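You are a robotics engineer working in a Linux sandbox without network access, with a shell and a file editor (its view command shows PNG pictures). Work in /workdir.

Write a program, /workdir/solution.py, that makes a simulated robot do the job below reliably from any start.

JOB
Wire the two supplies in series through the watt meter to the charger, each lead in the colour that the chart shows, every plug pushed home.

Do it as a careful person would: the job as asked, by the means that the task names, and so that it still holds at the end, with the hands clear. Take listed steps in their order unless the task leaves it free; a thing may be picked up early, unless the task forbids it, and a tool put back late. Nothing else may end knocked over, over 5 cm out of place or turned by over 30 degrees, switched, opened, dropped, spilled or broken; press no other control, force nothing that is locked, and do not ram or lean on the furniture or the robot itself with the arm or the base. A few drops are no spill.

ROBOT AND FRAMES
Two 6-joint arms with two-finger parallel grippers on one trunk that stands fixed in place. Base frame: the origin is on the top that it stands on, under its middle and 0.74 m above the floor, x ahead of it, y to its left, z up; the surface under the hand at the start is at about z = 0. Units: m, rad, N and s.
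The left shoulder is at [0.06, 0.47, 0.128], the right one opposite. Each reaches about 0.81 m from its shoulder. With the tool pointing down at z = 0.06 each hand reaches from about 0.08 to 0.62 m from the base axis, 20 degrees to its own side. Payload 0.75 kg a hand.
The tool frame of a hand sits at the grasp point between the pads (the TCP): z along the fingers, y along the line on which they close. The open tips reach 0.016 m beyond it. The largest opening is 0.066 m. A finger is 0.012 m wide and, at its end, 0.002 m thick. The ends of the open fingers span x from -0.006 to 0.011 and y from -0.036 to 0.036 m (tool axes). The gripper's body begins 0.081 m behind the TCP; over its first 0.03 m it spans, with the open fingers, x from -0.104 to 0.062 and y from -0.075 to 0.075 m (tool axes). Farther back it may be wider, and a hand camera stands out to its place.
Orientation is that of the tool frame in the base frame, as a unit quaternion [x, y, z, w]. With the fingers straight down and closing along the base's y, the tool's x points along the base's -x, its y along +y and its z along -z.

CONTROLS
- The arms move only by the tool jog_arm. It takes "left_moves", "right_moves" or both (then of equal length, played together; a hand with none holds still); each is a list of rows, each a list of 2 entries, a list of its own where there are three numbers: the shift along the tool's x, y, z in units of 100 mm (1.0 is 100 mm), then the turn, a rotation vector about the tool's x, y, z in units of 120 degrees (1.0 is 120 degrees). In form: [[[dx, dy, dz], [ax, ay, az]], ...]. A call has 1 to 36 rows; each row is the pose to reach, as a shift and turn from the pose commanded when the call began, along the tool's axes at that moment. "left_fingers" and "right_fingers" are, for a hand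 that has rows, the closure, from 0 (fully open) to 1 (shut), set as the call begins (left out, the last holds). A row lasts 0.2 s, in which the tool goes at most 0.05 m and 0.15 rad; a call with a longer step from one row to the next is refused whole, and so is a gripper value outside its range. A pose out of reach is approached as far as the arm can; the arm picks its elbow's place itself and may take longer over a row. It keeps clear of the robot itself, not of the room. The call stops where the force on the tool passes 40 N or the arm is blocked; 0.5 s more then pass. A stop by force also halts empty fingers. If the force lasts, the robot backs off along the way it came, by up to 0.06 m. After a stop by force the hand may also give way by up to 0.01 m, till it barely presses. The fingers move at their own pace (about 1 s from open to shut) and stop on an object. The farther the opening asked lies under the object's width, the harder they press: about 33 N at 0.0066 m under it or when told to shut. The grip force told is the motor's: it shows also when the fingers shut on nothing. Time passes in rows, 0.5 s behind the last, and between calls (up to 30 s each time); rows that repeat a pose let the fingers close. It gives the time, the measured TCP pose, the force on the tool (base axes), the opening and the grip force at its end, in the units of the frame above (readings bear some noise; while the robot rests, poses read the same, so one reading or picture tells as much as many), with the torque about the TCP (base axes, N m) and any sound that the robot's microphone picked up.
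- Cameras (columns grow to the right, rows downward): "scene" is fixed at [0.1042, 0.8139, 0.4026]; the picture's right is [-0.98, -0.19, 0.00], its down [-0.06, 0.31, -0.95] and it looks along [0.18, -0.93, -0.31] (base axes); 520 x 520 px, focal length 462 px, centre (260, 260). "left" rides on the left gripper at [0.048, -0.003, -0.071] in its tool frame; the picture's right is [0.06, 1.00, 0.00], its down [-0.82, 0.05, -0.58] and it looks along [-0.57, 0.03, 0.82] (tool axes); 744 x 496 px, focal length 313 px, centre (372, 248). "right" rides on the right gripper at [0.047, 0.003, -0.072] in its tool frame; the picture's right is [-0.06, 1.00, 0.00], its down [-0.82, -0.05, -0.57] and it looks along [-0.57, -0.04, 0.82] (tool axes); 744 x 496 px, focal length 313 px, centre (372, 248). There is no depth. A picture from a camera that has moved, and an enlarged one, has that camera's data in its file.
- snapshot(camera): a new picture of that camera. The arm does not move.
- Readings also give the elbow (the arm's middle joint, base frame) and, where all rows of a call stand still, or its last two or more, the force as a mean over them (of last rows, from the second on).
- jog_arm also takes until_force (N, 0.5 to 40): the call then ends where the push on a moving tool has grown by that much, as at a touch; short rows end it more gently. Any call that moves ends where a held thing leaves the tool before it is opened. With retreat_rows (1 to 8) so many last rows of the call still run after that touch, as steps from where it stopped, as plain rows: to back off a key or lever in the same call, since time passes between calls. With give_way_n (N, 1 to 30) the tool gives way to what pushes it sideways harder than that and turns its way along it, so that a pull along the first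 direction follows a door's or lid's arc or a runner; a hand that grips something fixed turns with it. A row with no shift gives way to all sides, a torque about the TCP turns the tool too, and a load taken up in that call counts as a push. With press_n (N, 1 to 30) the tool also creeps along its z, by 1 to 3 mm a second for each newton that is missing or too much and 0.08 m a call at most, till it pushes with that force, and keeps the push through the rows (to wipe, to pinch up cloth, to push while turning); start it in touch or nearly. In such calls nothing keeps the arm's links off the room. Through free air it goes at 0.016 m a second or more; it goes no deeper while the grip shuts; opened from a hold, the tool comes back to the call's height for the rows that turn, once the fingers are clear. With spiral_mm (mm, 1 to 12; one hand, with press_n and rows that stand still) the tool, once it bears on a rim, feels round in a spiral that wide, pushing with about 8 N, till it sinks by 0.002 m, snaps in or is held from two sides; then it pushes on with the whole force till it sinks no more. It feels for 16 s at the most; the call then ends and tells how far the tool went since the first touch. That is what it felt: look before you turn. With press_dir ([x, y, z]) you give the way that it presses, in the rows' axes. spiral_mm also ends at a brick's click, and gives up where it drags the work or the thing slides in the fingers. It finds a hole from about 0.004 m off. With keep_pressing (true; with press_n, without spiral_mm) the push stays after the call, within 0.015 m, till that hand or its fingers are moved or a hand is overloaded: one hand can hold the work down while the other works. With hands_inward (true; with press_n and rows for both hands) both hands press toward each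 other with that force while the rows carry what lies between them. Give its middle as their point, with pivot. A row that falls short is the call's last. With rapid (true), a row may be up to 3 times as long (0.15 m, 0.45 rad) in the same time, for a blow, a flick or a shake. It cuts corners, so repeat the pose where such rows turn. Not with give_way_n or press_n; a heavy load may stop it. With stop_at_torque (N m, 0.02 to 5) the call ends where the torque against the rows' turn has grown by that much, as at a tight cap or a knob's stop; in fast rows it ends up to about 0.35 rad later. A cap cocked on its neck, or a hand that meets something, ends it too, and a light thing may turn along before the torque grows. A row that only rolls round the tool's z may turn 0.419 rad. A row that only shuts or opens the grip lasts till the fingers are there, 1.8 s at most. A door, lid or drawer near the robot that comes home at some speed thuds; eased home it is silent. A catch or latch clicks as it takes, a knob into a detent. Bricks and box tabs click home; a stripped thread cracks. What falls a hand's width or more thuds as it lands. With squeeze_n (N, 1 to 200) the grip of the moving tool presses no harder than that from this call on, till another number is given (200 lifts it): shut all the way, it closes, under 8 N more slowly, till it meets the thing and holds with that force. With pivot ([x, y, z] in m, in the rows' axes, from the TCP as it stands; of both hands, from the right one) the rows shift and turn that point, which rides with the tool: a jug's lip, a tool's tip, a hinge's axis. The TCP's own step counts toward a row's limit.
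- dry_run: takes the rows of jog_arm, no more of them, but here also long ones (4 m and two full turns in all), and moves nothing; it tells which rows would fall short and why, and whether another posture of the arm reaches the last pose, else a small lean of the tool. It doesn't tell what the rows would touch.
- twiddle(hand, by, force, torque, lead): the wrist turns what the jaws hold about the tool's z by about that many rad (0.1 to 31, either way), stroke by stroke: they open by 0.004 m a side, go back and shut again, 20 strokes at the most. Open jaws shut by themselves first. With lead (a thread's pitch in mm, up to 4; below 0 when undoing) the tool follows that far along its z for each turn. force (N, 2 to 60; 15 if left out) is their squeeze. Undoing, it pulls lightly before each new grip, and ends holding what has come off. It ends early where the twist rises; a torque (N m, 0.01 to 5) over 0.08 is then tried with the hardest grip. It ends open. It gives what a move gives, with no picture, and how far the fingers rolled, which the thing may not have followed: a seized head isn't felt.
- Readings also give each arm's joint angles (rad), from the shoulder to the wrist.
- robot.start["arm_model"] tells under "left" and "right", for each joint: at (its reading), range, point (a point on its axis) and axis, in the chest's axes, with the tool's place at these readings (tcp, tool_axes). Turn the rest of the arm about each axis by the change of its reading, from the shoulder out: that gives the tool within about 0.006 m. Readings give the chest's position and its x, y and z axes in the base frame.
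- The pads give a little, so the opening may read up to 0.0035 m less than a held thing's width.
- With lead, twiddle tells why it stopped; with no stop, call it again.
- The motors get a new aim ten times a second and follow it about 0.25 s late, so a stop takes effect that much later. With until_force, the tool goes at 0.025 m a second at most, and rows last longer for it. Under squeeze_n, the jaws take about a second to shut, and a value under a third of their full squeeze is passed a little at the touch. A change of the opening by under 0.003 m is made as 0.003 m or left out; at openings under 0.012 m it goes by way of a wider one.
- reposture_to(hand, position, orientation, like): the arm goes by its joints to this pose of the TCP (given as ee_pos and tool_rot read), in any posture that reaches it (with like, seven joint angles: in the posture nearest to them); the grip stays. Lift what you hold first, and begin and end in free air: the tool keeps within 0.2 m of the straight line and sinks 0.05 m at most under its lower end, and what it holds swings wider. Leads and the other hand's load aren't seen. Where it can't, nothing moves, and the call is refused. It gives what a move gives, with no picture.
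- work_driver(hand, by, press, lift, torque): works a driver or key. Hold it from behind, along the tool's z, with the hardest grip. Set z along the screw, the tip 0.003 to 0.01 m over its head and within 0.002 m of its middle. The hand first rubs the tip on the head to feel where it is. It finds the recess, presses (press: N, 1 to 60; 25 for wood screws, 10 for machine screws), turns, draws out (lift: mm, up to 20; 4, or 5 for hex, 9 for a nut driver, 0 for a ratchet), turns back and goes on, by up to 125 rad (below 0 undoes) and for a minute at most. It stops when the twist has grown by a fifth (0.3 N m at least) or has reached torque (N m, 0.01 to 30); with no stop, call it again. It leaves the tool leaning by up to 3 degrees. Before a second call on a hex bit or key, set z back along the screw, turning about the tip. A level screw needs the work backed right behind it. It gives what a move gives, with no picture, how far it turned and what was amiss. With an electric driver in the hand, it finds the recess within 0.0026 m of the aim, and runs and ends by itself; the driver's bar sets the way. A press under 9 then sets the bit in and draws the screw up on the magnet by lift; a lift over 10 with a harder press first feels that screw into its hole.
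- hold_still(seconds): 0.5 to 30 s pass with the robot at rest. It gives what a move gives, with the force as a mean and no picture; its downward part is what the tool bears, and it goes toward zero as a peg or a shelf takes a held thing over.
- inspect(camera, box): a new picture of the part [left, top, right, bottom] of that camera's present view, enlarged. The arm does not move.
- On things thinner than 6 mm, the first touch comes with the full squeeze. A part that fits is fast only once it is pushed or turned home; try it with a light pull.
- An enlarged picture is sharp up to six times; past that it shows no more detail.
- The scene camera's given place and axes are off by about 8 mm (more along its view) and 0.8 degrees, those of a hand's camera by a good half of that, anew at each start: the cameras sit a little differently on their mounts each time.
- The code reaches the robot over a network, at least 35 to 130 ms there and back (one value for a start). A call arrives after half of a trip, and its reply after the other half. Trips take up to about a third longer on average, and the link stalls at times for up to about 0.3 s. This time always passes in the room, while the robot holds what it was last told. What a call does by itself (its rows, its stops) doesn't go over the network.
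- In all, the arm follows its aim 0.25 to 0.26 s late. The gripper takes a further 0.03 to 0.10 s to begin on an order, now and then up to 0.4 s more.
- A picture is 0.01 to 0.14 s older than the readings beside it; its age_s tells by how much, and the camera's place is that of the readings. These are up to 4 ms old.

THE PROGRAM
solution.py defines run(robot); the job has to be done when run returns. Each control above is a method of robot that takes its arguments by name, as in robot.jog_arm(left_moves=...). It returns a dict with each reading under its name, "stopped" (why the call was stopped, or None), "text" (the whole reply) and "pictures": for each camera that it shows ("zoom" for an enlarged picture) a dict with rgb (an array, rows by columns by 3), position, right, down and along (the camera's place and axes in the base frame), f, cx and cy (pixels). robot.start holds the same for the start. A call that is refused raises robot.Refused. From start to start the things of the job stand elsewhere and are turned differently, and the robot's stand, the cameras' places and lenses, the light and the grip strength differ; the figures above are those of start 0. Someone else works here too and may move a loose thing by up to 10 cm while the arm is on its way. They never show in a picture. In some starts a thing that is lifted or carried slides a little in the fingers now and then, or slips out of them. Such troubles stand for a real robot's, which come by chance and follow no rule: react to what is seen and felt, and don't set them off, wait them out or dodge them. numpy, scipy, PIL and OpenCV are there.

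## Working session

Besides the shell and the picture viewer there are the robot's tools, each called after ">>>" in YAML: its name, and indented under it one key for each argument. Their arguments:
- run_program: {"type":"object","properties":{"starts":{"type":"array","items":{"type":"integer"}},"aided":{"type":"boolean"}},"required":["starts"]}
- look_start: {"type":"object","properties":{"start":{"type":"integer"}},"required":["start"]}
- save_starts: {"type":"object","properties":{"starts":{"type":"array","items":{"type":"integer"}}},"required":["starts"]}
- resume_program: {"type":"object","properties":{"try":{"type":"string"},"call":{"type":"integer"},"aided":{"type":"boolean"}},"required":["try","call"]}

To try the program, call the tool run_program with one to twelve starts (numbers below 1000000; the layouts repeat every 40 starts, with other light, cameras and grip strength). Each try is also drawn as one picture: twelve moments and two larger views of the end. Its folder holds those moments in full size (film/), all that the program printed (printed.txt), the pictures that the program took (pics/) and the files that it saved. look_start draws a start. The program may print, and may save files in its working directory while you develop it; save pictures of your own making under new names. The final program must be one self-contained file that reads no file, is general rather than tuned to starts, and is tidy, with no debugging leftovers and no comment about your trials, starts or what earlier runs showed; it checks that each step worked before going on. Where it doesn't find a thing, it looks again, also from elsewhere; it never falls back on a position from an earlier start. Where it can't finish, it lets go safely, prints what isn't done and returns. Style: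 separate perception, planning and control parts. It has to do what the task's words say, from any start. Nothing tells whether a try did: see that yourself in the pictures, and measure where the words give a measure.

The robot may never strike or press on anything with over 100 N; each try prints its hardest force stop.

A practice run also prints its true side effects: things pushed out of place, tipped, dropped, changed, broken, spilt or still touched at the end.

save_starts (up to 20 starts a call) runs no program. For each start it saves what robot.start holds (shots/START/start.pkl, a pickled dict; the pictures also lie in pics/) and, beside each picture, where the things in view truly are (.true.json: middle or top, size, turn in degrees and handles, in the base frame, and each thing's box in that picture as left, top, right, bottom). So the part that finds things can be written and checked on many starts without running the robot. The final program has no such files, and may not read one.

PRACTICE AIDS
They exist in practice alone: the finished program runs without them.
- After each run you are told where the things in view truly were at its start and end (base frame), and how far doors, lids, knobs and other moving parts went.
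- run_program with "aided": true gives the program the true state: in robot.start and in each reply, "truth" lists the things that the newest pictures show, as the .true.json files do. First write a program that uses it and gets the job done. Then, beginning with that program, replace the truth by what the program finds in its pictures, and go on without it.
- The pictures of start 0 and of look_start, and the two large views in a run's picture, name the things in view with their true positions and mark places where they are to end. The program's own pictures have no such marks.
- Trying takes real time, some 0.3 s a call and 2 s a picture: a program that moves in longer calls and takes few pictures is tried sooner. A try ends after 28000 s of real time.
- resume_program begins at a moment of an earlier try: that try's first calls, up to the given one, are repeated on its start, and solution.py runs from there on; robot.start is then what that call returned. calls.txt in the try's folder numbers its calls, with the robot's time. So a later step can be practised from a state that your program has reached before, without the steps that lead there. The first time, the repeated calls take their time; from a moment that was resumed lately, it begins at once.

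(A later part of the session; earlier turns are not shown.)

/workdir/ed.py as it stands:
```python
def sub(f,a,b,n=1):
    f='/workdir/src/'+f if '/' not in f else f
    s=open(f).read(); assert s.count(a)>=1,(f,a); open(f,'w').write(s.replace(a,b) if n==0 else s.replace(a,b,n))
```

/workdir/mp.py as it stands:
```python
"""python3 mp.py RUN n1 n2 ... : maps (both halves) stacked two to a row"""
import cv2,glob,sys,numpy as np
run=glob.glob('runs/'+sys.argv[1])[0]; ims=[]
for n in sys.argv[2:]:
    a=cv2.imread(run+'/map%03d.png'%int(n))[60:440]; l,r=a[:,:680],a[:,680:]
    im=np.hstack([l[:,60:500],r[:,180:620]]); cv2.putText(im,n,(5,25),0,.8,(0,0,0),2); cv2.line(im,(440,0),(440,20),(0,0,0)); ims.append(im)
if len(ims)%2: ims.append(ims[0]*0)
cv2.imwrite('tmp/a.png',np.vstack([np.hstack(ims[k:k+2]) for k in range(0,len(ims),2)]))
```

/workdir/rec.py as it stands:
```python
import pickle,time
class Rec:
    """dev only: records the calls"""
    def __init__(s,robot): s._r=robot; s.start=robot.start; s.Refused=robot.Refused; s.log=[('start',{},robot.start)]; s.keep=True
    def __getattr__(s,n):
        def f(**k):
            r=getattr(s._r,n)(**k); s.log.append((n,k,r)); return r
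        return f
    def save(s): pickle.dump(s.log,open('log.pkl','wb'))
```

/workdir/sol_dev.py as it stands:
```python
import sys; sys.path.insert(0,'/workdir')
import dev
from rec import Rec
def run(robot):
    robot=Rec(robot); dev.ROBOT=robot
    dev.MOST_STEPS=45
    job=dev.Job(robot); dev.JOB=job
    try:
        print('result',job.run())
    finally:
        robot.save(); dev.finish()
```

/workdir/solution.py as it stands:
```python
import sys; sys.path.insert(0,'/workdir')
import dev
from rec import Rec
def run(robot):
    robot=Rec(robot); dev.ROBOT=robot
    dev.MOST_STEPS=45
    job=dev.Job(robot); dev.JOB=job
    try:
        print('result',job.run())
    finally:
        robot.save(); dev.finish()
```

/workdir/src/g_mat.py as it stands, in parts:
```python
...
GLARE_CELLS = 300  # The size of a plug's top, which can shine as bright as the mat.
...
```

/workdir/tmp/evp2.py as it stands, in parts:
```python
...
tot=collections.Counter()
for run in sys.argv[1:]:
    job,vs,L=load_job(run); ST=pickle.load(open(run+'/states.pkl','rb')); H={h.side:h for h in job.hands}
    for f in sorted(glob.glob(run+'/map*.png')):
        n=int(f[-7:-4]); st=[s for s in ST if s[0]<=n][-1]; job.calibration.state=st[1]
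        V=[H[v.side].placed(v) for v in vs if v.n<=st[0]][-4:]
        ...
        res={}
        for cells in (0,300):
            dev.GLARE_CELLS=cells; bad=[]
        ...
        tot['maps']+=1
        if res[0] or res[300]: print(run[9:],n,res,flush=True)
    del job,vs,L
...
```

```bash
cd /workdir; cat /tmp/bash_jobs.1000/9ed0fe1f0166/rc 2>/dev/null; cat tmp/o1.txt; grep -n "GLARE_CELLS" src/*.py
```

```text
start241 42 {0: ['REV red [252. -75.] 1.30', 'REV red [ 236. -150.] 1.29'], 300: ['REV red [252. -75.] 1.30', 'REV red [ 236. -150.] 1.29']}
start241 87 {0: ['REV red [252. -77.] 1.30', 'REV red [ 237. -152.] 1.30'], 300: ['REV red [252. -77.] 1.30', 'REV red [ 237. -152.] 1.30']}
start241 129 {0: ['REV red [250. -77.] 1.30', 'REV red [ 237. -151.] 1.29'], 300: ['REV red [250. -77.] 1.30', 'REV red [ 237. -151.] 1.29']}
start241 183 {0: ['REV red [251. -77.] 1.30', 'REV red [ 236. -151.] 1.29'], 300: ['REV red [251. -77.] 1.30', 'REV red [ 236. -151.] 1.29']}
start241 228 {0: ['FALSE black [236. 201.] 0.88', 'REV red [253. -76.] 1.30', 'REV red [ 237. -151.] 1.30'], 300: ['REV red [253. -76.] 1.30', 'REV red [ 237. -151.] 1.30']}
start241 283 {0: ['FALSE black [232. 192.] 0.77', 'REV red [242.  92.] 1.31'], 300: ['REV red [242.  92.] 1.31']}
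start241 374 {0: ['FALSE black [236. 202.] 0.77'], 300: []}
start241 424 {0: ['FALSE black [237. 207.] 0.74'], 300: []}
start241 901 {0: ['FALSE black [286. 144.] 0.93'], 300: ['FALSE black [286. 147.] 0.83']}
start245 42 {0: ['REV black [310. 316.] 1.28'], 300: ['REV black [310. 316.] 1.28']}
start245 96 {0: ['REV black [310. 316.] 1.28'], 300: ['REV black [310. 316.] 1.28']}
start245 139 {0: ['REV black [310. 316.] 1.28'], 300: ['REV black [310. 316.] 1.28']}
start270 84 {0: ['REV yellow [200. 100.] 1.20', 'REV yellow [170.  91.] 1.12'], 300: ['REV yellow [200. 100.] 1.20', 'REV yellow [170.  91.] 1.12']}
start270 125 {0: ['REV yellow [216. 134.] 1.19', 'REV yellow [183. 138.] 1.10'], 300: ['REV yellow [216. 134.] 1.19', 'REV yellow [183. 138.] 1.10']}
start270 141 {0: ['REV yellow [233. 183.] 1.20', 'REV yellow [204. 180.] 1.12'], 300: ['REV yellow [233. 183.] 1.20', 'REV yellow [204. 180.] 1.12']}
start270 195 {0: ['REV yellow [270. 201.] 1.30'], 300: ['REV yellow [270. 201.] 1.30']}
start274 125 {0: [], 300: ['FALSE black [185.  89.] 1.05']}
src/g_mat.py:11:GLARE_CELLS = 300  # The size of a plug's top, which can shine as bright as the mat.
src/g_mat.py:76:        glare = (holes > 0) & (np.bincount(holes.ravel())[holes] < GLARE_CELLS)
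```

```bash
cd /workdir && tail -n +17 tmp/o1.txt; python3 mp.py 035_start274 125 42
```

```text
start274 125 {0: [], 300: ['FALSE black [185.  89.] 1.05']}
start247 223 {0: ['FALSE black [208. 104.] 0.87'], 300: ['FALSE black [208. 103.] 0.90']}
start247 239 {0: ['FALSE black [225.  88.] 0.92'], 300: ['FALSE black [224.  88.] 0.95']}
start247 301 {0: [], 300: ['FALSE black [172. 166.] 0.96']}
```

View /workdir/tmp/a.png

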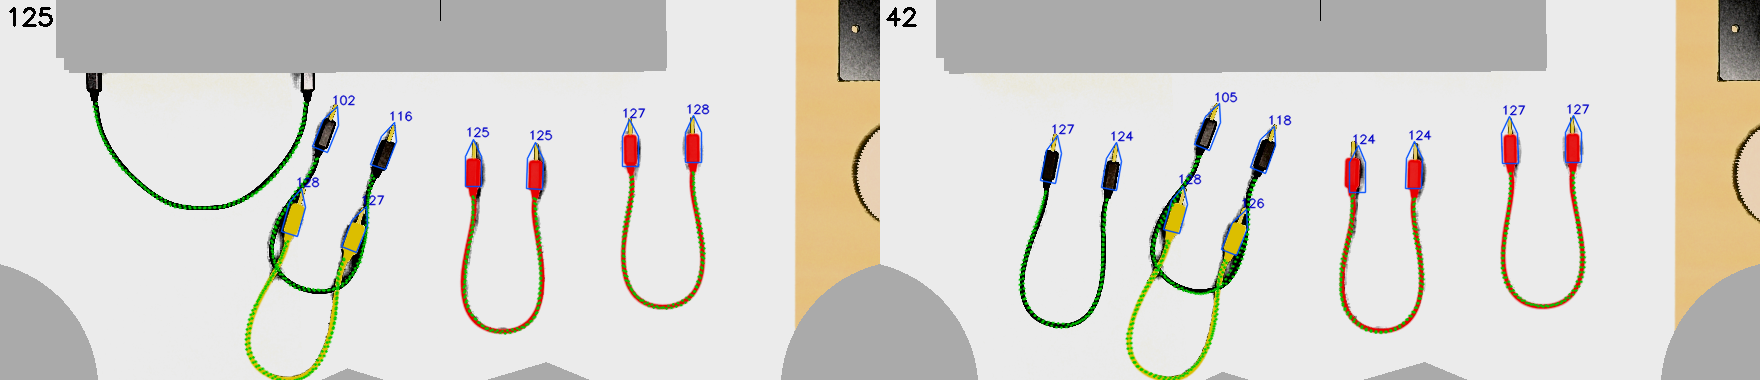

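```bash
cd /workdir && cat > tmp/x.py <<'EOF'
from ed import sub
sub('g_mat.py','''        glare = (holes > 0) & (np.bincount(holes.ravel())[holes] < GLARE_CELLS)
        glare = ndimage.binary_dilation(glare).astype(np.float32)
''','''        sizes = np.bincount(holes.ravel())[holes]
        glare = ndimage.binary_dilation((sizes > GLARE_CELLS[0]) & (sizes < GLARE_CELLS[1])).astype(np.float32)
''')
sub('g_mat.py','''GLARE_CELLS = 300  #''','''GLARE_CELLS = (110, 300)  #''')
EOF
python3 - < tmp/x.py
sed -e 's/for cells in (0,300)/for cells in ((110,300),)/' -e 's/if res\[0\] or res\[300\]: print/print/' -e "s/^for run in sys.argv\[1:\]:/for arg in sys.argv[1:]:\n    run,ns=arg.split(':')/" -e "s/        n=int(f\[-7:-4\]); /        n=int(f[-7:-4])\n        if str(n) not in ns.split(','): continue\n        /" tmp/evp2.py > tmp/evp3.py
timeout 500 python3 - runs/035_start274:125 runs/034_start247:223,239,301 runs/035_start241:228,283,374,424 < tmp/evp3.py; python3 build.py
```

```text
start274 125 {(110, 300): []}
start247 223 {(110, 300): ['FALSE black [208. 104.] 0.87']}
start247 239 {(110, 300): ['FALSE black [225.  88.] 0.92']}
start247 301 {(110, 300): []}
start241 228 {(110, 300): ['REV red [253. -76.] 1.30', 'REV red [ 237. -151.] 1.30']}
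start241 283 {(110, 300): ['REV red [242.  92.] 1.31']}
start241 374 {(110, 300): []}
start241 424 {(110, 300): []}
Counter({'maps': 8, (110, 300): 5})
unused []
2407 lines; 0 over 120
```

```bash
cd /workdir && sed -i 's/MOST_STEPS=45/MOST_STEPS=55/' sol_dev.py && cp sol_dev.py solution.py
```

```text
(no output)
```

>>> run_program:
  starts: [281,316,319,287,310,285,301,314]
  aided: true

```text
start 281: the program ran to its end; ended at 1104 s after 549 calls; force stops 0; side effects: none; picture: runs/036_start281/film.png
truly, at the start (base frame, m): yellow lead middle [0.136, 0.07, 0.003]; yellow banana plug middle [0.241, 0.088, 0.007], turned -97.0 degrees; yellow banana plug middle [0.233, 0.027, 0.007], turned -97.0 degrees; black lead middle [0.219, 0.189, 0.003]; black banana plug middle [0.323, 0.213, 0.007], turned -94.0 degrees; black banana plug middle [0.319, 0.151, 0.007], turned -94.0 degrees; red lead middle [0.16, -0.095, 0.005]; red banana plug middle [0.253, -0.077, 0.008], turned 109.0 degrees; red banana plug middle [0.237, -0.154, 0.007], turned 45.0 degrees; black lead middle [0.204, 0.007, 0.004]; black banana plug middle [0.305, 0.02, 0.007], turned -94.0 degrees; black banana plug middle [0.301, -0.041, 0.007], turned -94.0 degrees; red lead middle [0.189, -0.204, 0.003]; red banana plug middle [0.295, -0.203, 0.007], turned -107.0 degrees; red banana plug middle [0.278, -0.263, 0.007], turned -106.0 degrees; charging rig middle [0.455, 0.042, 0.043], turned -90.0 degrees
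truly, at the end (base frame, m): yellow lead middle [0.259, 0.232, 0.022]; yellow banana plug middle [0.358, 0.265, 0.042], turned -90.0 degrees; yellow banana plug middle [0.357, 0.21, 0.042], turned -90.0 degrees; black lead middle [0.268, 0.205, 0.023]; black banana plug middle [0.358, 0.304, 0.042], turned -90.0 degrees; black banana plug middle [0.356, 0.106, 0.042], turned -91.0 degrees; red lead middle [0.271, 0.119, 0.034]; red banana plug middle [0.357, 0.169, 0.042], turned 90.0 degrees; red banana plug middle [0.356, 0.066, 0.042], turned 89.0 degrees; black lead middle [0.26, -0.04, 0.025]; black banana plug middle [0.357, 0.014, 0.042], turned -90.0 degrees; black banana plug middle [0.356, -0.11, 0.042], turned -90.0 degrees; red lead middle [0.257, -0.088, 0.026]; red banana plug middle [0.356, -0.026, 0.042], turned -90.0 degrees; red banana plug middle [0.356, -0.15, 0.042], turned -91.0 degrees
result True
filled 10 steps 11 retries 0 again 0 setbacks 0

start 316: the program ran to its end; ended at 1185 s after 585 calls; force stops 0; side effects: none; picture: runs/036_start316/film.png
truly, at the start (base frame, m): yellow lead middle [0.188, 0.125, 0.003]; yellow banana plug middle [0.286, 0.165, 0.007], turned -85.0 degrees; yellow banana plug middle [0.292, 0.103, 0.007], turned -85.0 degrees; black lead middle [0.184, 0.25, 0.003]; black banana plug middle [0.286, 0.279, 0.007], turned -91.0 degrees; black banana plug middle [0.285, 0.217, 0.007], turned -91.0 degrees; red lead middle [0.185, -0.039, 0.004]; red banana plug middle [0.285, -0.063, 0.007], turned -122.0 degrees; red banana plug middle [0.263, -0.112, 0.007], turned -117.0 degrees; black lead middle [0.213, 0.019, 0.004]; black banana plug middle [0.315, 0.051, 0.007],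 turned -90.0 degrees; black banana plug middle [0.315, -0.011, 0.007], turned -90.0 degrees; red lead middle [0.15, -0.262, 0.003]; red banana plug middle [0.243, -0.212, 0.007], turned -79.0 degrees; red banana plug middle [0.256, -0.273, 0.007], turned -79.0 degrees; charging rig middle [0.451, 0.022, 0.043], turned -90.0 degrees
truly, at the end (base frame, m): yellow lead middle [0.255, 0.218, 0.022]; yellow banana plug middle [0.354, 0.245, 0.042], turned -90.0 degrees; yellow banana plug middle [0.353, 0.19, 0.042], turned -90.0 degrees; black lead middle [0.263, 0.185, 0.028]; black banana plug middle [0.353, 0.285, 0.042], turned -89.0 degrees; black banana plug middle [0.353, 0.086, 0.042], turned -91.0 degrees; red lead middle [0.254, 0.096, 0.027]; red banana plug middle [0.354, 0.15, 0.042], turned -90.0 degrees; red banana plug middle [0.353, 0.046, 0.042], turned -90.0 degrees; black lead middle [0.255, -0.068, 0.026]; black banana plug middle [0.352, -0.006, 0.042], turned -90.0 degrees; black banana plug middle [0.353, -0.13, 0.042], turned -90.0 degrees; red lead middle [0.255, -0.107, 0.023]; red banana plug middle [0.354, -0.046, 0.042], turned -90.0 degrees; red banana plug middle [0.352, -0.17, 0.042], turned -90.0 degrees
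result True
filled 10 steps 11 retries 2 again 0 setbacks 0

start 319: the program ran to its end; ended at 1217 s after 577 calls; force stops 0; side effects: none; picture: runs/036_start319/film.png
truly, at the start (base frame, m): yellow lead middle [0.183, 0.087, 0.004]; yellow banana plug middle [0.251, 0.168, 0.007], turned -56.0 degrees; yellow banana plug middle [0.282, 0.125, 0.007], turned -54.0 degrees; black lead middle [0.197, 0.295, 0.003]; black banana plug middle [0.303, 0.29, 0.007], turned -110.0 degrees; black banana plug middle [0.282, 0.232, 0.007], turned -110.0 degrees; red lead middle [0.177, -0.097, 0.003]; red banana plug middle [0.272, -0.049, 0.007], turned -80.0 degrees; red banana plug middle [0.283, -0.111, 0.007], turned -80.0 degrees; black lead middle [0.187, 0.043, 0.004]; black banana plug middle [0.292, 0.05, 0.007], turned -100.0 degrees; black banana plug middle [0.281, 0.003, 0.007], turned -97.0 degrees; red lead middle [0.184, -0.221, 0.003]; red banana plug middle [0.29, -0.213, 0.007], turned -103.0 degrees; red banana plug middle [0.276, -0.273, 0.007], turned -103.0 degrees; charging rig middle [0.446, 0.011, 0.043], turned -90.0 degrees
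truly, at the end (base frame, m): yellow lead middle [0.279, 0.252, 0.032]; yellow banana plug middle [0.348, 0.233, 0.042], turned -90.0 degrees; yellow banana plug middle [0.348, 0.178, 0.042], turned -90.0 degrees; black lead middle [0.261, 0.169, 0.02]; black banana plug middle [0.348, 0.273, 0.042], turned -89.0 degrees; black banana plug middle [0.349, 0.074, 0.042], turned -91.0 degrees; red lead middle [0.249, 0.086, 0.024]; red banana plug middle [0.348, 0.138, 0.042], turned -90.0 degrees; red banana plug middle [0.349, 0.034, 0.042], turned -90.0 degrees; black lead middle [0.25, -0.079, 0.026]; black banana plug middle [0.348, -0.018, 0.042], turned -91.0 degrees; black banana plug middle [0.349, -0.142, 0.042], turned -90.0 degrees; red lead middle [0.251, -0.12, 0.024]; red banana plug middle [0.349, -0.058, 0.042], turned -90.0 degrees; red banana plug middle [0.349, -0.182, 0.042], turned -90.0 degrees
result True
filled 10 steps 12 retries 0 again 0 setbacks 0

start 287: the program ran to its end; ended at 1513 s after 737 calls; force stops 0; side effects: none; picture: runs/036_start287/film.png
truly, at the start (base frame, m): yellow lead middle [0.116, 0.084, 0.004]; yellow banana plug middle [0.18, 0.167, 0.007], turned -56.0 degrees; yellow banana plug middle [0.219, 0.117, 0.007], turned -56.0 degrees; black lead middle [0.081, 0.23, 0.003]; black banana plug middle [0.175, 0.279, 0.007], turned -79.0 degrees; black banana plug middle [0.186, 0.219, 0.007], turned -79.0 degrees; red lead middle [0.158, -0.139, 0.003]; red banana plug middle [0.229, -0.06, 0.007], turned -57.0 degrees; red banana plug middle [0.262, -0.113, 0.007], turned -57.0 degrees; black lead middle [0.118, 0.02, 0.004]; black banana plug middle [0.216, 0.058, 0.007],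 turned -88.0 degrees; black banana plug middle [0.224, -0.006, 0.007], turned -87.0 degrees; red lead middle [0.069, -0.221, 0.003]; red banana plug middle [0.172, -0.194, 0.007], turned -92.0 degrees; red banana plug middle [0.169, -0.256, 0.007], turned -92.0 degrees; charging rig middle [0.405, 0.019, 0.043], turned -88.0 degrees
truly, at the end (base frame, m): yellow lead middle [0.201, 0.206, 0.025]; yellow banana plug middle [0.3, 0.238, 0.042], turned -88.0 degrees; yellow banana plug middle [0.302, 0.183, 0.042], turned -88.0 degrees; black lead middle [0.213, 0.175, 0.025]; black banana plug middle [0.299, 0.277, 0.042], turned -88.0 degrees; black banana plug middle [0.306, 0.079, 0.042], turned -89.0 degrees; red lead middle [0.209, 0.086, 0.025]; red banana plug middle [0.307, 0.039, 0.042], turned 92.0 degrees; red banana plug middle [0.303, 0.143, 0.042], turned 92.0 degrees; black lead middle [0.213, -0.073, 0.023]; black banana plug middle [0.308, -0.013, 0.042], turned -88.0 degrees; black banana plug middle [0.312, -0.137, 0.042], turned -88.0 degrees; red lead middle [0.214, -0.118, 0.025]; red banana plug middle [0.31, -0.053, 0.042], turned -88.0 degrees; red banana plug middle [0.314, -0.177, 0.042], turned -88.0 degrees
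result True
filled 10 steps 18 retries 0 again 0 setbacks 0

start 310: the program ran to its end; ended at 1142 s after 549 calls; force stops 0; side effects: none; picture: runs/036_start310/film.png
truly, at the start (base frame, m): yellow lead middle [0.138, 0.206, 0.004]; yellow banana plug middle [0.234, 0.143, 0.007], turned -136.0 degrees; yellow banana plug middle [0.182, 0.121, 0.007], turned -129.0 degrees; black lead middle [0.125, 0.213, 0.006]; black banana plug middle [0.179, 0.299, 0.007], turned -54.0 degrees; black banana plug middle [0.24, 0.239, 0.007], turned -67.0 degrees; red lead middle [0.153, -0.092, 0.003]; red banana plug middle [0.255, -0.061, 0.007], turned -90.0 degrees; red banana plug middle [0.254, -0.123, 0.007], turned -90.0 degrees; black lead middle [0.117, 0.028, 0.003]; black banana plug middle [0.216, 0.067, 0.007], turned -86.0 degrees; black banana plug middle [0.221, 0.005, 0.007], turned -86.0 degrees; red lead middle [0.156, -0.191, 0.003]; red banana plug middle [0.257, -0.159, 0.007], turned -89.0 degrees; red banana plug middle [0.258, -0.221, 0.007], turned -89.0 degrees; charging rig middle [0.412, 0.037, 0.043], turned -90.0 degrees
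truly, at the end (base frame, m): yellow lead middle [0.225, 0.239, 0.027]; yellow banana plug middle [0.315, 0.26, 0.042], turned 90.0 degrees; yellow banana plug middle [0.315, 0.206, 0.042], turned 89.0 degrees; black lead middle [0.226, 0.201, 0.026]; black banana plug middle [0.316, 0.3, 0.042], turned -90.0 degrees; black banana plug middle [0.314, 0.102, 0.042], turned -91.0 degrees; red lead middle [0.215, 0.114, 0.025]; red banana plug middle [0.315, 0.165, 0.042], turned -90.0 degrees; red banana plug middle [0.314, 0.061, 0.042], turned -91.0 degrees; black lead middle [0.215, -0.052, 0.024]; black banana plug middle [0.314, 0.009, 0.042], turned -90.0 degrees; black banana plug middle [0.313, -0.115, 0.042], turned -91.0 degrees; red lead middle [0.214, -0.092, 0.026]; red banana plug middle [0.313, -0.031, 0.042], turned -90.0 degrees; red banana plug middle [0.312, -0.155, 0.042], turned -91.0 degrees
result True
filled 10 steps 11 retries 0 again 0 setbacks 0

start 285: the program ran to its end; ended at 1621 s after 761 calls; force stops 1, the hardest at 40 N; side effects: none; picture: runs/036_start285/film.png
truly, at the start (base frame, m): yellow lead middle [0.204, 0.304, 0.006]; yellow banana plug middle [0.281, 0.236, 0.007], turned -148.0 degrees; yellow banana plug middle [0.239, 0.203, 0.007], turned -145.0 degrees; black lead middle [0.208, 0.308, 0.028]; black banana plug middle [0.278, 0.379, 0.007], turned -55.0 degrees; black banana plug middle [0.312, 0.317, 0.009], turned 6.0 degrees; red lead middle [0.176, -0.011, 0.003]; red banana plug middle [0.283, -0.003, 0.007], turned -103.0 degrees; red banana plug middle [0.268, -0.063, 0.007], turned -103.0 degrees; black lead middle [0.17, 0.083, 0.003]; black banana plug middle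 [0.263, 0.132, 0.007], turned -78.0 degrees; black banana plug middle [0.276, 0.072, 0.007], turned -79.0 degrees; red lead middle [0.32, -0.243, 0.003]; red banana plug middle [0.425, -0.227, 0.007], turned -98.0 degrees; red banana plug middle [0.416, -0.288, 0.007], turned -98.0 degrees; charging rig middle [0.451, 0.112, 0.043], turned -90.0 degrees
truly, at the end (base frame, m): yellow lead middle [0.344, 0.36, 0.024]; yellow banana plug middle [0.379, 0.282, 0.042], turned -93.0 degrees; yellow banana plug middle [0.381, 0.337, 0.043], turned -92.0 degrees; black lead middle [0.312, 0.287, 0.03]; black banana plug middle [0.382, 0.377, 0.042], turned 88.0 degrees; black banana plug middle [0.374, 0.178, 0.042], turned 87.0 degrees; red lead middle [0.281, 0.204, 0.039]; red banana plug middle [0.377, 0.242, 0.042], turned -92.0 degrees; red banana plug middle [0.373, 0.138, 0.042], turned -93.0 degrees; black lead middle [0.27, 0.028, 0.023]; black banana plug middle [0.37, 0.086, 0.042], turned -92.0 degrees; black banana plug middle [0.366, -0.038, 0.042], turned -93.0 degrees; red lead middle [0.268, -0.012, 0.025]; red banana plug middle [0.369, 0.046, 0.042], turned -92.0 degrees; red banana plug middle [0.364, -0.078, 0.042], turned -93.0 degrees
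Setback: the lead slipped out of the hand.
result True
filled 10 steps 16 retries 0 again 2 setbacks 1

start 301: the program ran to its end; ended at 1141 s after 559 calls; force stops 0; side effects: none; picture: runs/036_start301/film.png
truly, at the start (base frame, m): yellow lead middle [0.197, 0.168, 0.003]; yellow banana plug middle [0.272, 0.243, 0.007], turned -62.0 degrees; yellow banana plug middle [0.301, 0.188, 0.007], turned -62.0 degrees; black lead middle [0.323, 0.358, 0.003]; black banana plug middle [0.405, 0.426, 0.007], turned -67.0 degrees; black banana plug middle [0.429, 0.369, 0.007], turned -67.0 degrees; red lead middle [0.216, 0.065, 0.003]; red banana plug middle [0.33, 0.066, 0.007], turned -102.0 degrees; red banana plug middle [0.296, 0.004, 0.007], turned -106.0 degrees; black lead middle [0.213, 0.07, 0.006]; black banana plug middle [0.314, 0.101, 0.007], turned -90.0 degrees; black banana plug middle [0.315, 0.041, 0.007], turned -88.0 degrees; red lead middle [0.195, -0.203, 0.003]; red banana plug middle [0.293, -0.162, 0.007], turned -84.0 degrees; red banana plug middle [0.299, -0.223, 0.007], turned -84.0 degrees; charging rig middle [0.457, 0.032, 0.043], turned -89.0 degrees
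truly, at the end (base frame, m): yellow lead middle [0.256, 0.225, 0.026]; yellow banana plug middle [0.356, 0.253, 0.042], turned -89.0 degrees; yellow banana plug middle [0.356, 0.198, 0.042], turned -89.0 degrees; black lead middle [0.268, 0.192, 0.027]; black banana plug middle [0.356, 0.293, 0.042], turned -89.0 degrees; black banana plug middle [0.358, 0.095, 0.042], turned -90.0 degrees; red lead middle [0.26, 0.105, 0.022]; red banana plug middle [0.358, 0.158, 0.042], turned -89.0 degrees; red banana plug middle [0.359, 0.054, 0.042], turned -89.0 degrees; black lead middle [0.263, -0.061, 0.025]; black banana plug middle [0.36, 0.002, 0.042], turned -89.0 degrees; black banana plug middle [0.362, -0.122, 0.042], turned -89.0 degrees; red lead middle [0.264, -0.101, 0.023]; red banana plug middle [0.361, -0.038, 0.042], turned -89.0 degrees; red banana plug middle [0.362, -0.162, 0.042], turned -89.0 degrees
Setback: the plug has turned too far in the fingers.
result True
filled 10 steps 12 retries 0 again 0 setbacks 1

start 314: the program ran to its end; ended at 1507 s after 663 calls; force stops 0; side effects: none; picture: runs/036_start314/film.png
truly, at the start (base frame, m): yellow lead middle [0.126, 0.145, 0.003]; yellow banana plug middle [0.232, 0.143, 0.007], turned -108.0 degrees; yellow banana plug middle [0.213, 0.084, 0.007], turned -108.0 degrees; black lead middle [0.181, 0.256, 0.003]; black banana plug middle [0.286, 0.269, 0.007], turned -100.0 degrees; black banana plug middle [0.276, 0.208, 0.007], turned -100.0 degrees; red lead middle [0.173, -0.065, 0.003]; red banana plug middle [0.275, -0.038, 0.007], turned -92.0 degrees; red banana plug middle [0.273, -0.1, 0.007], turned -92.0 degrees; black lead middle [0.213, 0.117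, 0.005]; black banana plug middle [0.317, 0.112, 0.007], turned -110.0 degrees; black banana plug middle [0.296, 0.054, 0.007], turned -110.0 degrees; red lead middle [0.197, -0.226, 0.003]; red banana plug middle [0.299, -0.194, 0.007], turned -89.0 degrees; red banana plug middle [0.3, -0.256, 0.007], turned -89.0 degrees; charging rig middle [0.467, 0.072, 0.043], turned -90.0 degrees
truly, at the end (base frame, m): yellow lead middle [0.269, 0.267, 0.026]; yellow banana plug middle [0.368, 0.295, 0.042], turned -90.0 degrees; yellow banana plug middle [0.369, 0.24, 0.042], turned -89.0 degrees; black lead middle [0.28, 0.235, 0.025]; black banana plug middle [0.37, 0.335, 0.042], turned -89.0 degrees; black banana plug middle [0.37, 0.136, 0.042], turned -91.0 degrees; red lead middle [0.27, 0.148, 0.025]; red banana plug middle [0.369, 0.2, 0.042], turned -90.0 degrees; red banana plug middle [0.37, 0.096, 0.042], turned -90.0 degrees; black lead middle [0.272, -0.019, 0.026]; black banana plug middle [0.37, 0.044, 0.042], turned -90.0 degrees; black banana plug middle [0.37, -0.08, 0.042], turned -90.0 degrees; red lead middle [0.274, -0.072, 0.021]; red banana plug middle [0.369, 0.004, 0.042], turned -90.0 degrees; red banana plug middle [0.37, -0.12, 0.042], turned -90.0 degrees
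Setback: the fingers didn't shut on the plug alone.
result True
filled 10 steps 17 retries 0 again 0 setbacks 1
```

```bash
cd /workdir; for r in 285 287 314; do echo "== $r"; grep -E "STEP|SETBACK|failed|snag|SHORT|AGAIN|NOSNAP|lifted|RETRY" runs/036_start$r/notes.txt | cut -c1-130; done; grep -h -E "lift" runs/036_start{281,316,319,310,301}/notes.txt | cut -c1-130
```

```text
== 285
42 STEP left yellow [284.0 236.0] -60 supply 1 + cost 2.00 [22, 15, 0, 0, 28]
54 failed the lead slipped out of the hand
54 SETBACK the lead slipped out of the hand 
67 STEP right black [271.5 72.5] 10 charger - cost 2.02 [22, 15, 0, 0, 28]
124 STEP left black [263.5 123.5] 62 meter out - cost -6.00 [22, 15, 0, 0, 28]
166 STEP left black [278.0 375.5] 40 lift[183. 303.][146. 188.]0.28 cost 2.73 [0, 0, 0, 0, 20]
184 lifted 0.0025 left
201 STEP left black [251.5 210.5] -24 meter in - cost 1.05 [25, 15, 0, 0, 28]
246 STEP left black [214.0 259.5] 105 drag[225. 221.][ -0. -45.] cost -4.24 [0, 0, 0, 0, 20]
262 STEP left black [225.0 240.5] 108 supply 1 - cost -5.18 [25, 15, 0, 0, 21]
315 STEP left red [284.0 0.5] -12 drag[178.  33.][-60. 104.] cost 2.17 [0, 0, 0, 0, 20]
334 STEP left red [218.5 91.0] -20 supply 2 + cost 0.09 [22, 15, 0, 0, 28]
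385 STEP left red [196.5 55.0] -77 meter in + cost -5.70 [25, 15, 0, 0, 21]
430 STEP right red [427.5 -225.5] -6 meter out + cost 0.63 [22, 15, 12, 0, 28]
483 STEP right red [278.0 -122.5] -53 charger + cost -5.97 [22, 15, 0, 0, 28]
531 STEP left yellow [238.5 253.0] 133 drag[267. 212.][-45.   0.] cost 4.15 [0, 0, 0, 0, 20]
547 STEP left yellow [238.5 280.0] 133 supply 1 + cost 1.74 [22, 15, -12, 0, 21]
597 NOSNAP supply 1 +
604 AGAIN supply 1 + 0.003355
627 AGAIN supply 1 + 0.00276
656 STEP left yellow [212.0 326.0] 165 supply 2 - cost 1.34 [22, 15, 0, 0, 28]
701 STEP left yellow [272.0 344.0] 45 supply 1 + cost -4.96 [22, 15, 0, 0, 28]
== 287
42 STEP left black [181.0 214.5] 10 meter in - cost 0.93 [22, 15, 0, 0, 28]
87 STEP left black [171.5 252.0] 75 supply 1 - cost 2.04 [22, 15, 0, 0, 28]
137 STEP right black [215.0 -9.0] 3 charger - cost 4.03 [22, 15, 0, 0, 28]
180 STEP right black [227.0 73.0] 52 meter out - cost 2.07 [22, 15, 0, 0, 28]
224 STEP left yellow [165.0 133.0] 81 drag[157.  93.][ -0. -45.] cost 1.77 [0, 0, 0, 0, 20]
240 STEP left yellow [231.5 108.5] 81 drag[226.  58.][-35. -61.] cost 2.48 [0, 0, 0, 0, 20]
257 STEP left yellow [159.0 76.0] 75 supply 1 + cost 0.03 [22, 15, 0, 0, 28]
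312 STEP left yellow [211.5 -24.5] -80 drag[194.  43.][ 0. 45.] cost -4.05 [0, 0, 0, 0, 20]
328 STEP left yellow [202.0 -24.0] -82 drag[191.  20.][ 0. 45.] cost -3.51 [0, 0, 0, 0, 20]
344 STEP left yellow [196.0 41.5] -72 supply 2 - cost -5.59 [22, 15, 0, 0, 28]
396 STEP right red [258.0 -110.0] 32 lift[ 176. -168.][ 105. -272.]0.30 cost 2.46 [0, 0, 0, 0, 20]
415 lifted 0.0029 right
442 STEP right red [166.0 -196.0] 0 meter out + cost 8.12 [22, 15, 0, 0, 28]
505 STEP right red [271.5 -15.0] 33 lift[ 140. -141.][ 104. -253.]0.26 cost 2.02 [0, 0, 0, 0, 20]
522 lifted 0.0026 right
539 STEP right red [227.5 -207.5] -48 charger + cost -6.00 [22, 15, 0, 0, 28]
576 STEP right red [252.0 -248.5] -25 spot[209.  60.] cost 0.83 [22, 15, 0, 0, 28]
608 STEP left red [199.0 55.0] -8 supply 2 + cost 0.48 [22, 15, 0, 0, 28]
660 STEP right red [151.0 -53.0] -81 drag[144. -12.][  0. 120.] cost -4.08 [0, 0, 0, 0, 20]
682 STEP left red [158.0 54.0] -63 meter in + cost -5.62 [22, 15, 0, 0, 28]
== 314
42 STEP left black [275.5 209.5] -10 meter in - cost 0.03 [22, 15, 0, 0, 28]
82 STEP left red [278.0 -33.0] 2 supply 2 + cost 2.33 [22, 15, 0, 0, 28]
143 STEP right red [299.5 -192.0] 2 meter out + cost 0.15 [22, 15, 0, 0, 28]
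203 STEP right red [273.5 -166.0] -62 charger + cost -5.93 [22, 15, 0, 0, 28]
256 STEP left red [248.0 10.5] -62 meter in + cost 2.00 [22, 15, 0, 0, 28]
308 STEP left black [299.5 269.0] 48 supply 1 - cost 2.03 [22, 15, 0, 0, 28]
350 STEP right black [294.5 55.5] -25 charger - cost 0.00 [22, 15, 0, 0, 28]
404 STEP left black [251.0 154.0] 75 drag[209.  51.][  60. -104.] cost -3.75 [0, 0, 0, 0, 20]
423 STEP left black [343.5 -6.0] 22 meter out - cost -1.43 [25, 27, 12, 0, 21]
429 SETBACK the fingers didn't shut on the plug alone 
438 STEP right black [343.0 -8.0] 17 drag[218. -38.][-23. -39.] cost -1.07 [0, 0, 0, 0, 20]
456 STEP right black [310.0 -14.5] 35 drag[190. -96.][ 39. -23.] cost -0.77 [0, 0, 0, 0, 20]
472 STEP left yellow [234.0 74.0] -47 drag[206. 103.][-82.  47.] cost 1.81 [0, 0, 0, 0, 20]
490 STEP right black [311.0 -7.5] 40 drag[203. -79.][ 23. -39.] cost -0.28 [0, 0, 0, 0, 20]
508 STEP right black [301.0 -15.5] 47 drag[256. -55.][-23. -39.] cost -0.25 [0, 0, 0, 0, 20]
524 STEP left black [297.0 26.0] 50 meter out - cost -5.99 [22, 15, 0, 0, 28]
564 STEP left yellow [169.5 124.5] -32 supply 1 + cost 0.14 [22, 15, 0, 0, 28]
611 STEP left yellow [179.5 117.0] -97 supply 2 - cost -6.00 [22, 15, 0, 0, 28]
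131 STEP left yellow [232.5 24.5] -12 lift[ 92. 103.][151. 201.]0.28 cost 1.99 [0, 0, 0, 0, 20]
149 lifted 0.0029 left
226 STEP right red [287.5 -55.0] -30 lift[140.   3.][146. -95.]0.23 cost 3.48 [0, 0, 0, 0, 20]
242 lifted 0.0032 right
129 STEP left yellow [280.5 121.5] 32 lift[152.  35.][139. 169.]0.24 cost 1.64 [0, 0, 0, 0, 20]
145 lifted 0.0027 left
42 STEP left black [177.0 293.0] 40 lift[ 69. 180.][105. 217.]0.23 cost 2.12 [0, 0, 0, 0, 20]
58 lifted 0.0026 left
```

```bash
cd /workdir && python3 mp.py 036_start285 $(ls runs/036_start285/map* | sed 's/.*map0*\([0-9]*\).png/\1/' | head -10)
```

```text
(no output)
```

View /workdir/tmp/a.png

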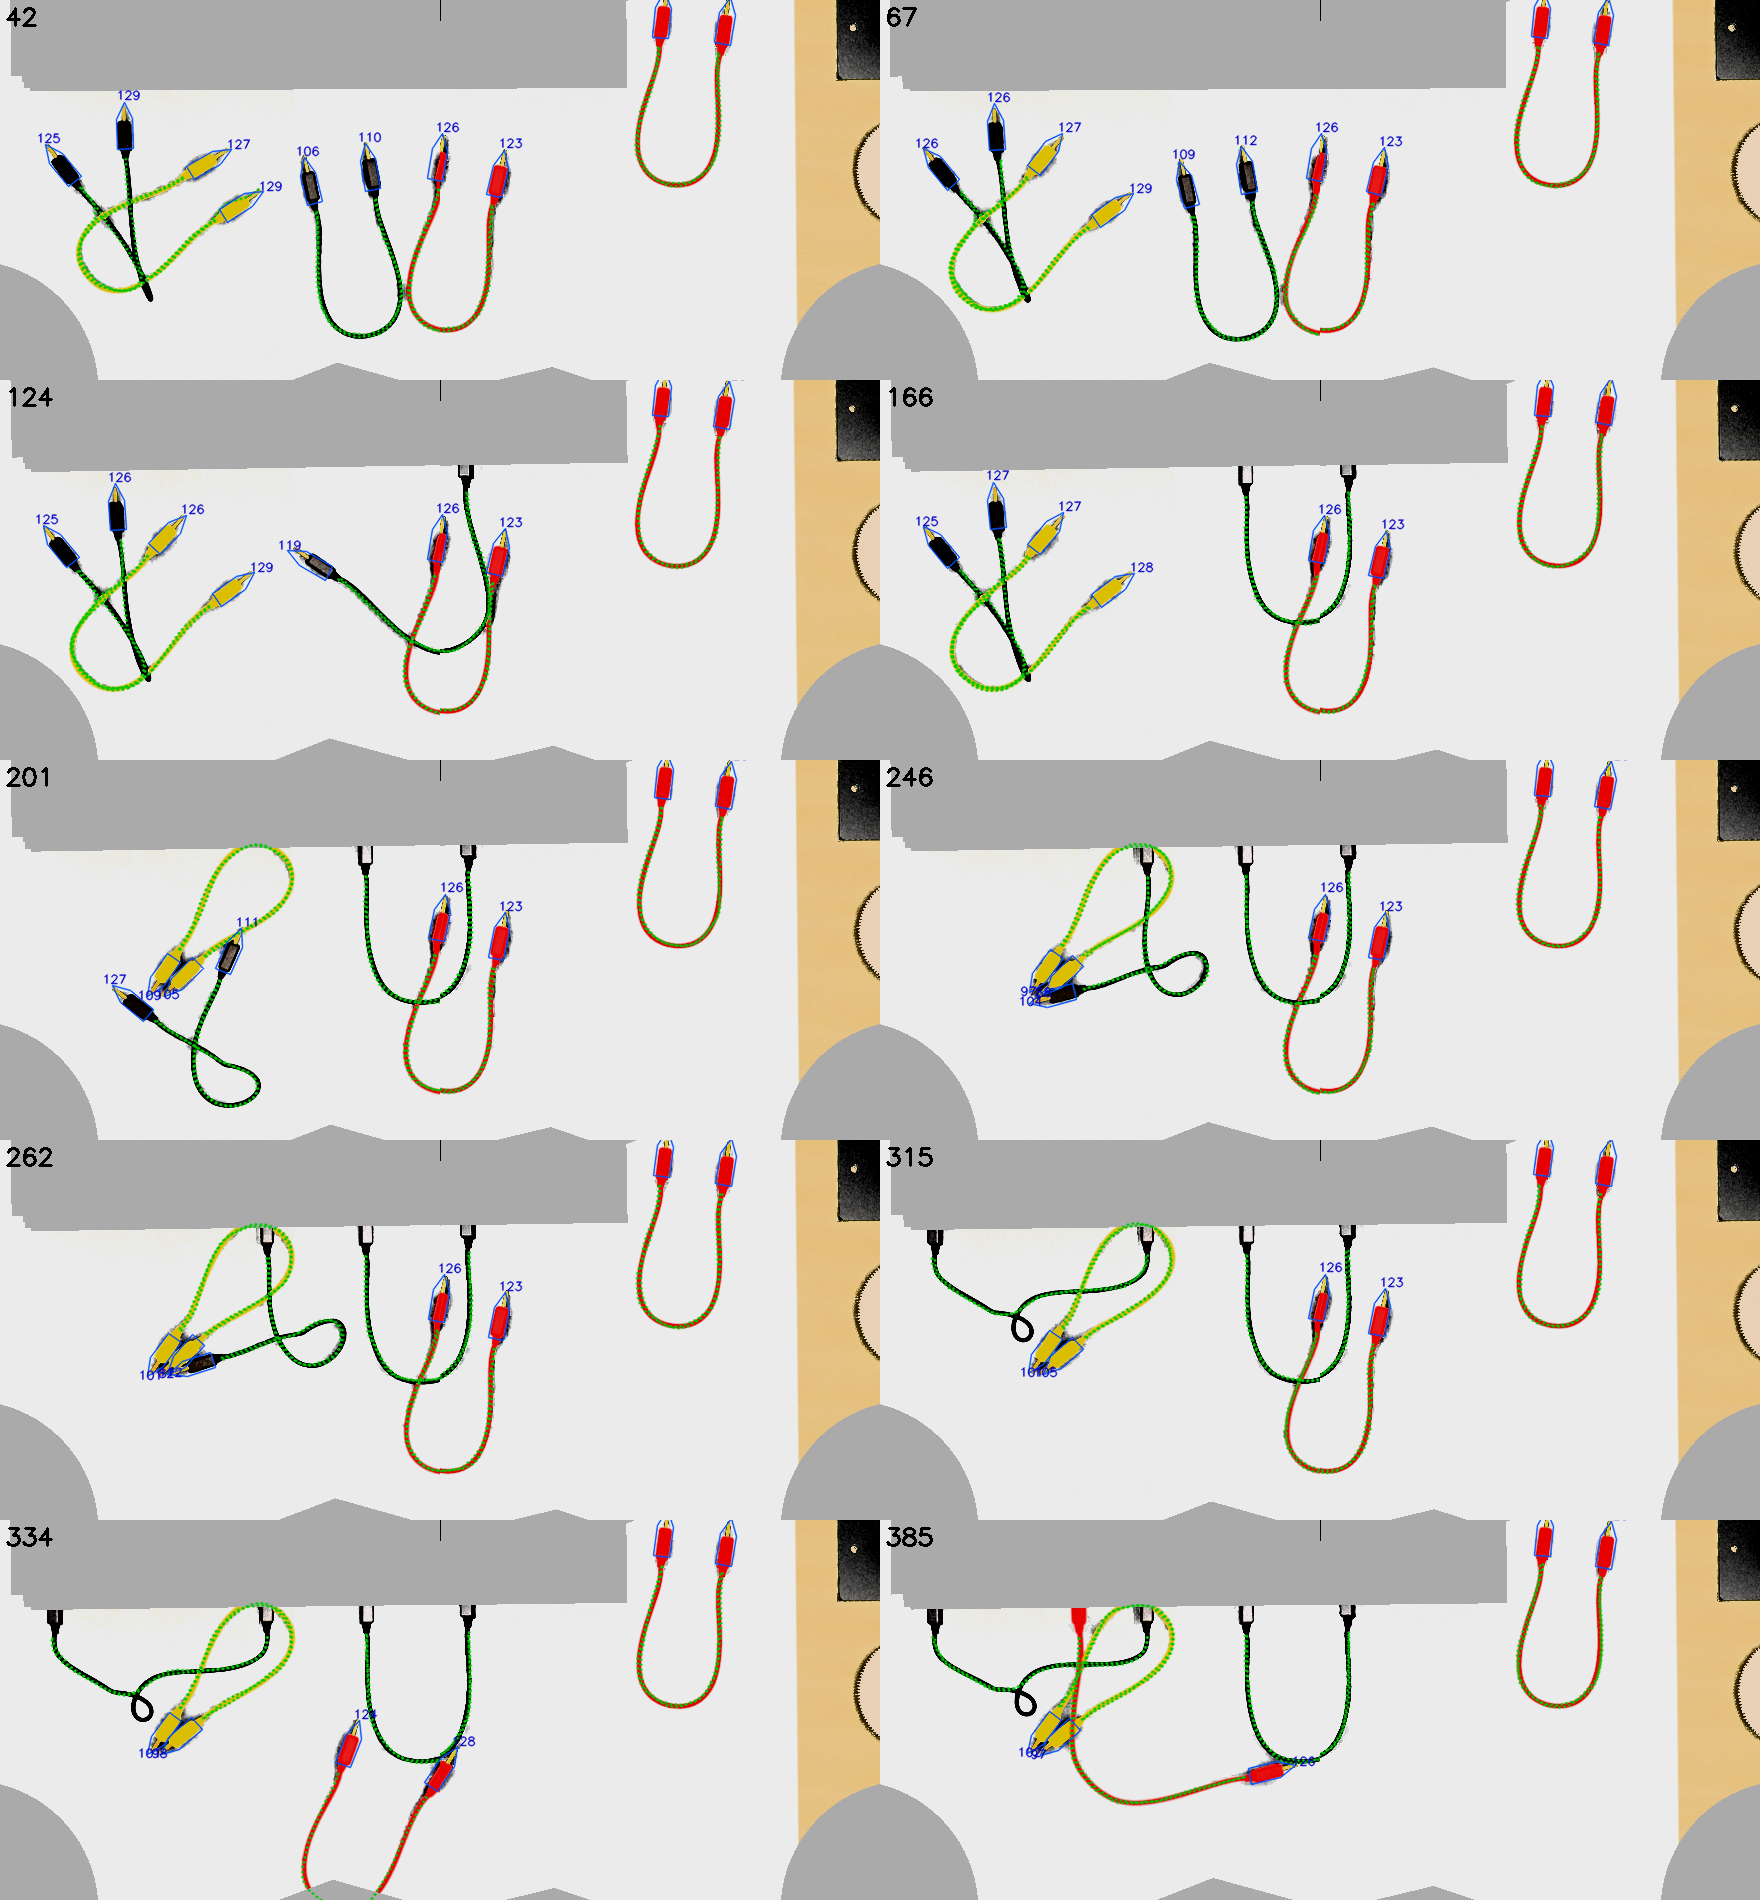

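```bash
cd /workdir && ls && wc -l src/*.py && python3 build.py
```

```text
__pycache__
an1.py
an2.py
build.py
built.py
dev.py
ed.py
ev.py
exp1.py
exp2.py
exp3.py
exp4.py
exp5.py
geo1.py
geo2.py
geo3.py
ins.py
jl.py
kin.py
lg.py
lib0.py
m.py
mont.py
mp.py
old
pics
pl.py
pm.py
rec.py
runs
sh.py
shots
sol_dev.py
solution.py
src
st.py
start0
t1.py
t10.py
t11.py
t2.py
t3.py
t4.py
t5.py
t6.py
t7.py
t8.py
t9.py
tmp
tr.py
   131 src/a_head.py
    47 src/a_kinematics.py
    65 src/b_view.py
   174 src/c_panel.py
   129 src/d_plug.py
    50 src/e_fingers.py
    74 src/f_calibration.py
   220 src/g_mat.py
   202 src/h_bench.py
    43 src/h_chart.py
   381 src/k_plan.py
   271 src/m_arm.py
   103 src/n_insertion.py
   139 src/o_lookout.py
   411 src/p_job.py
  2440 total
unused []
2407 lines; 0 over 120
```

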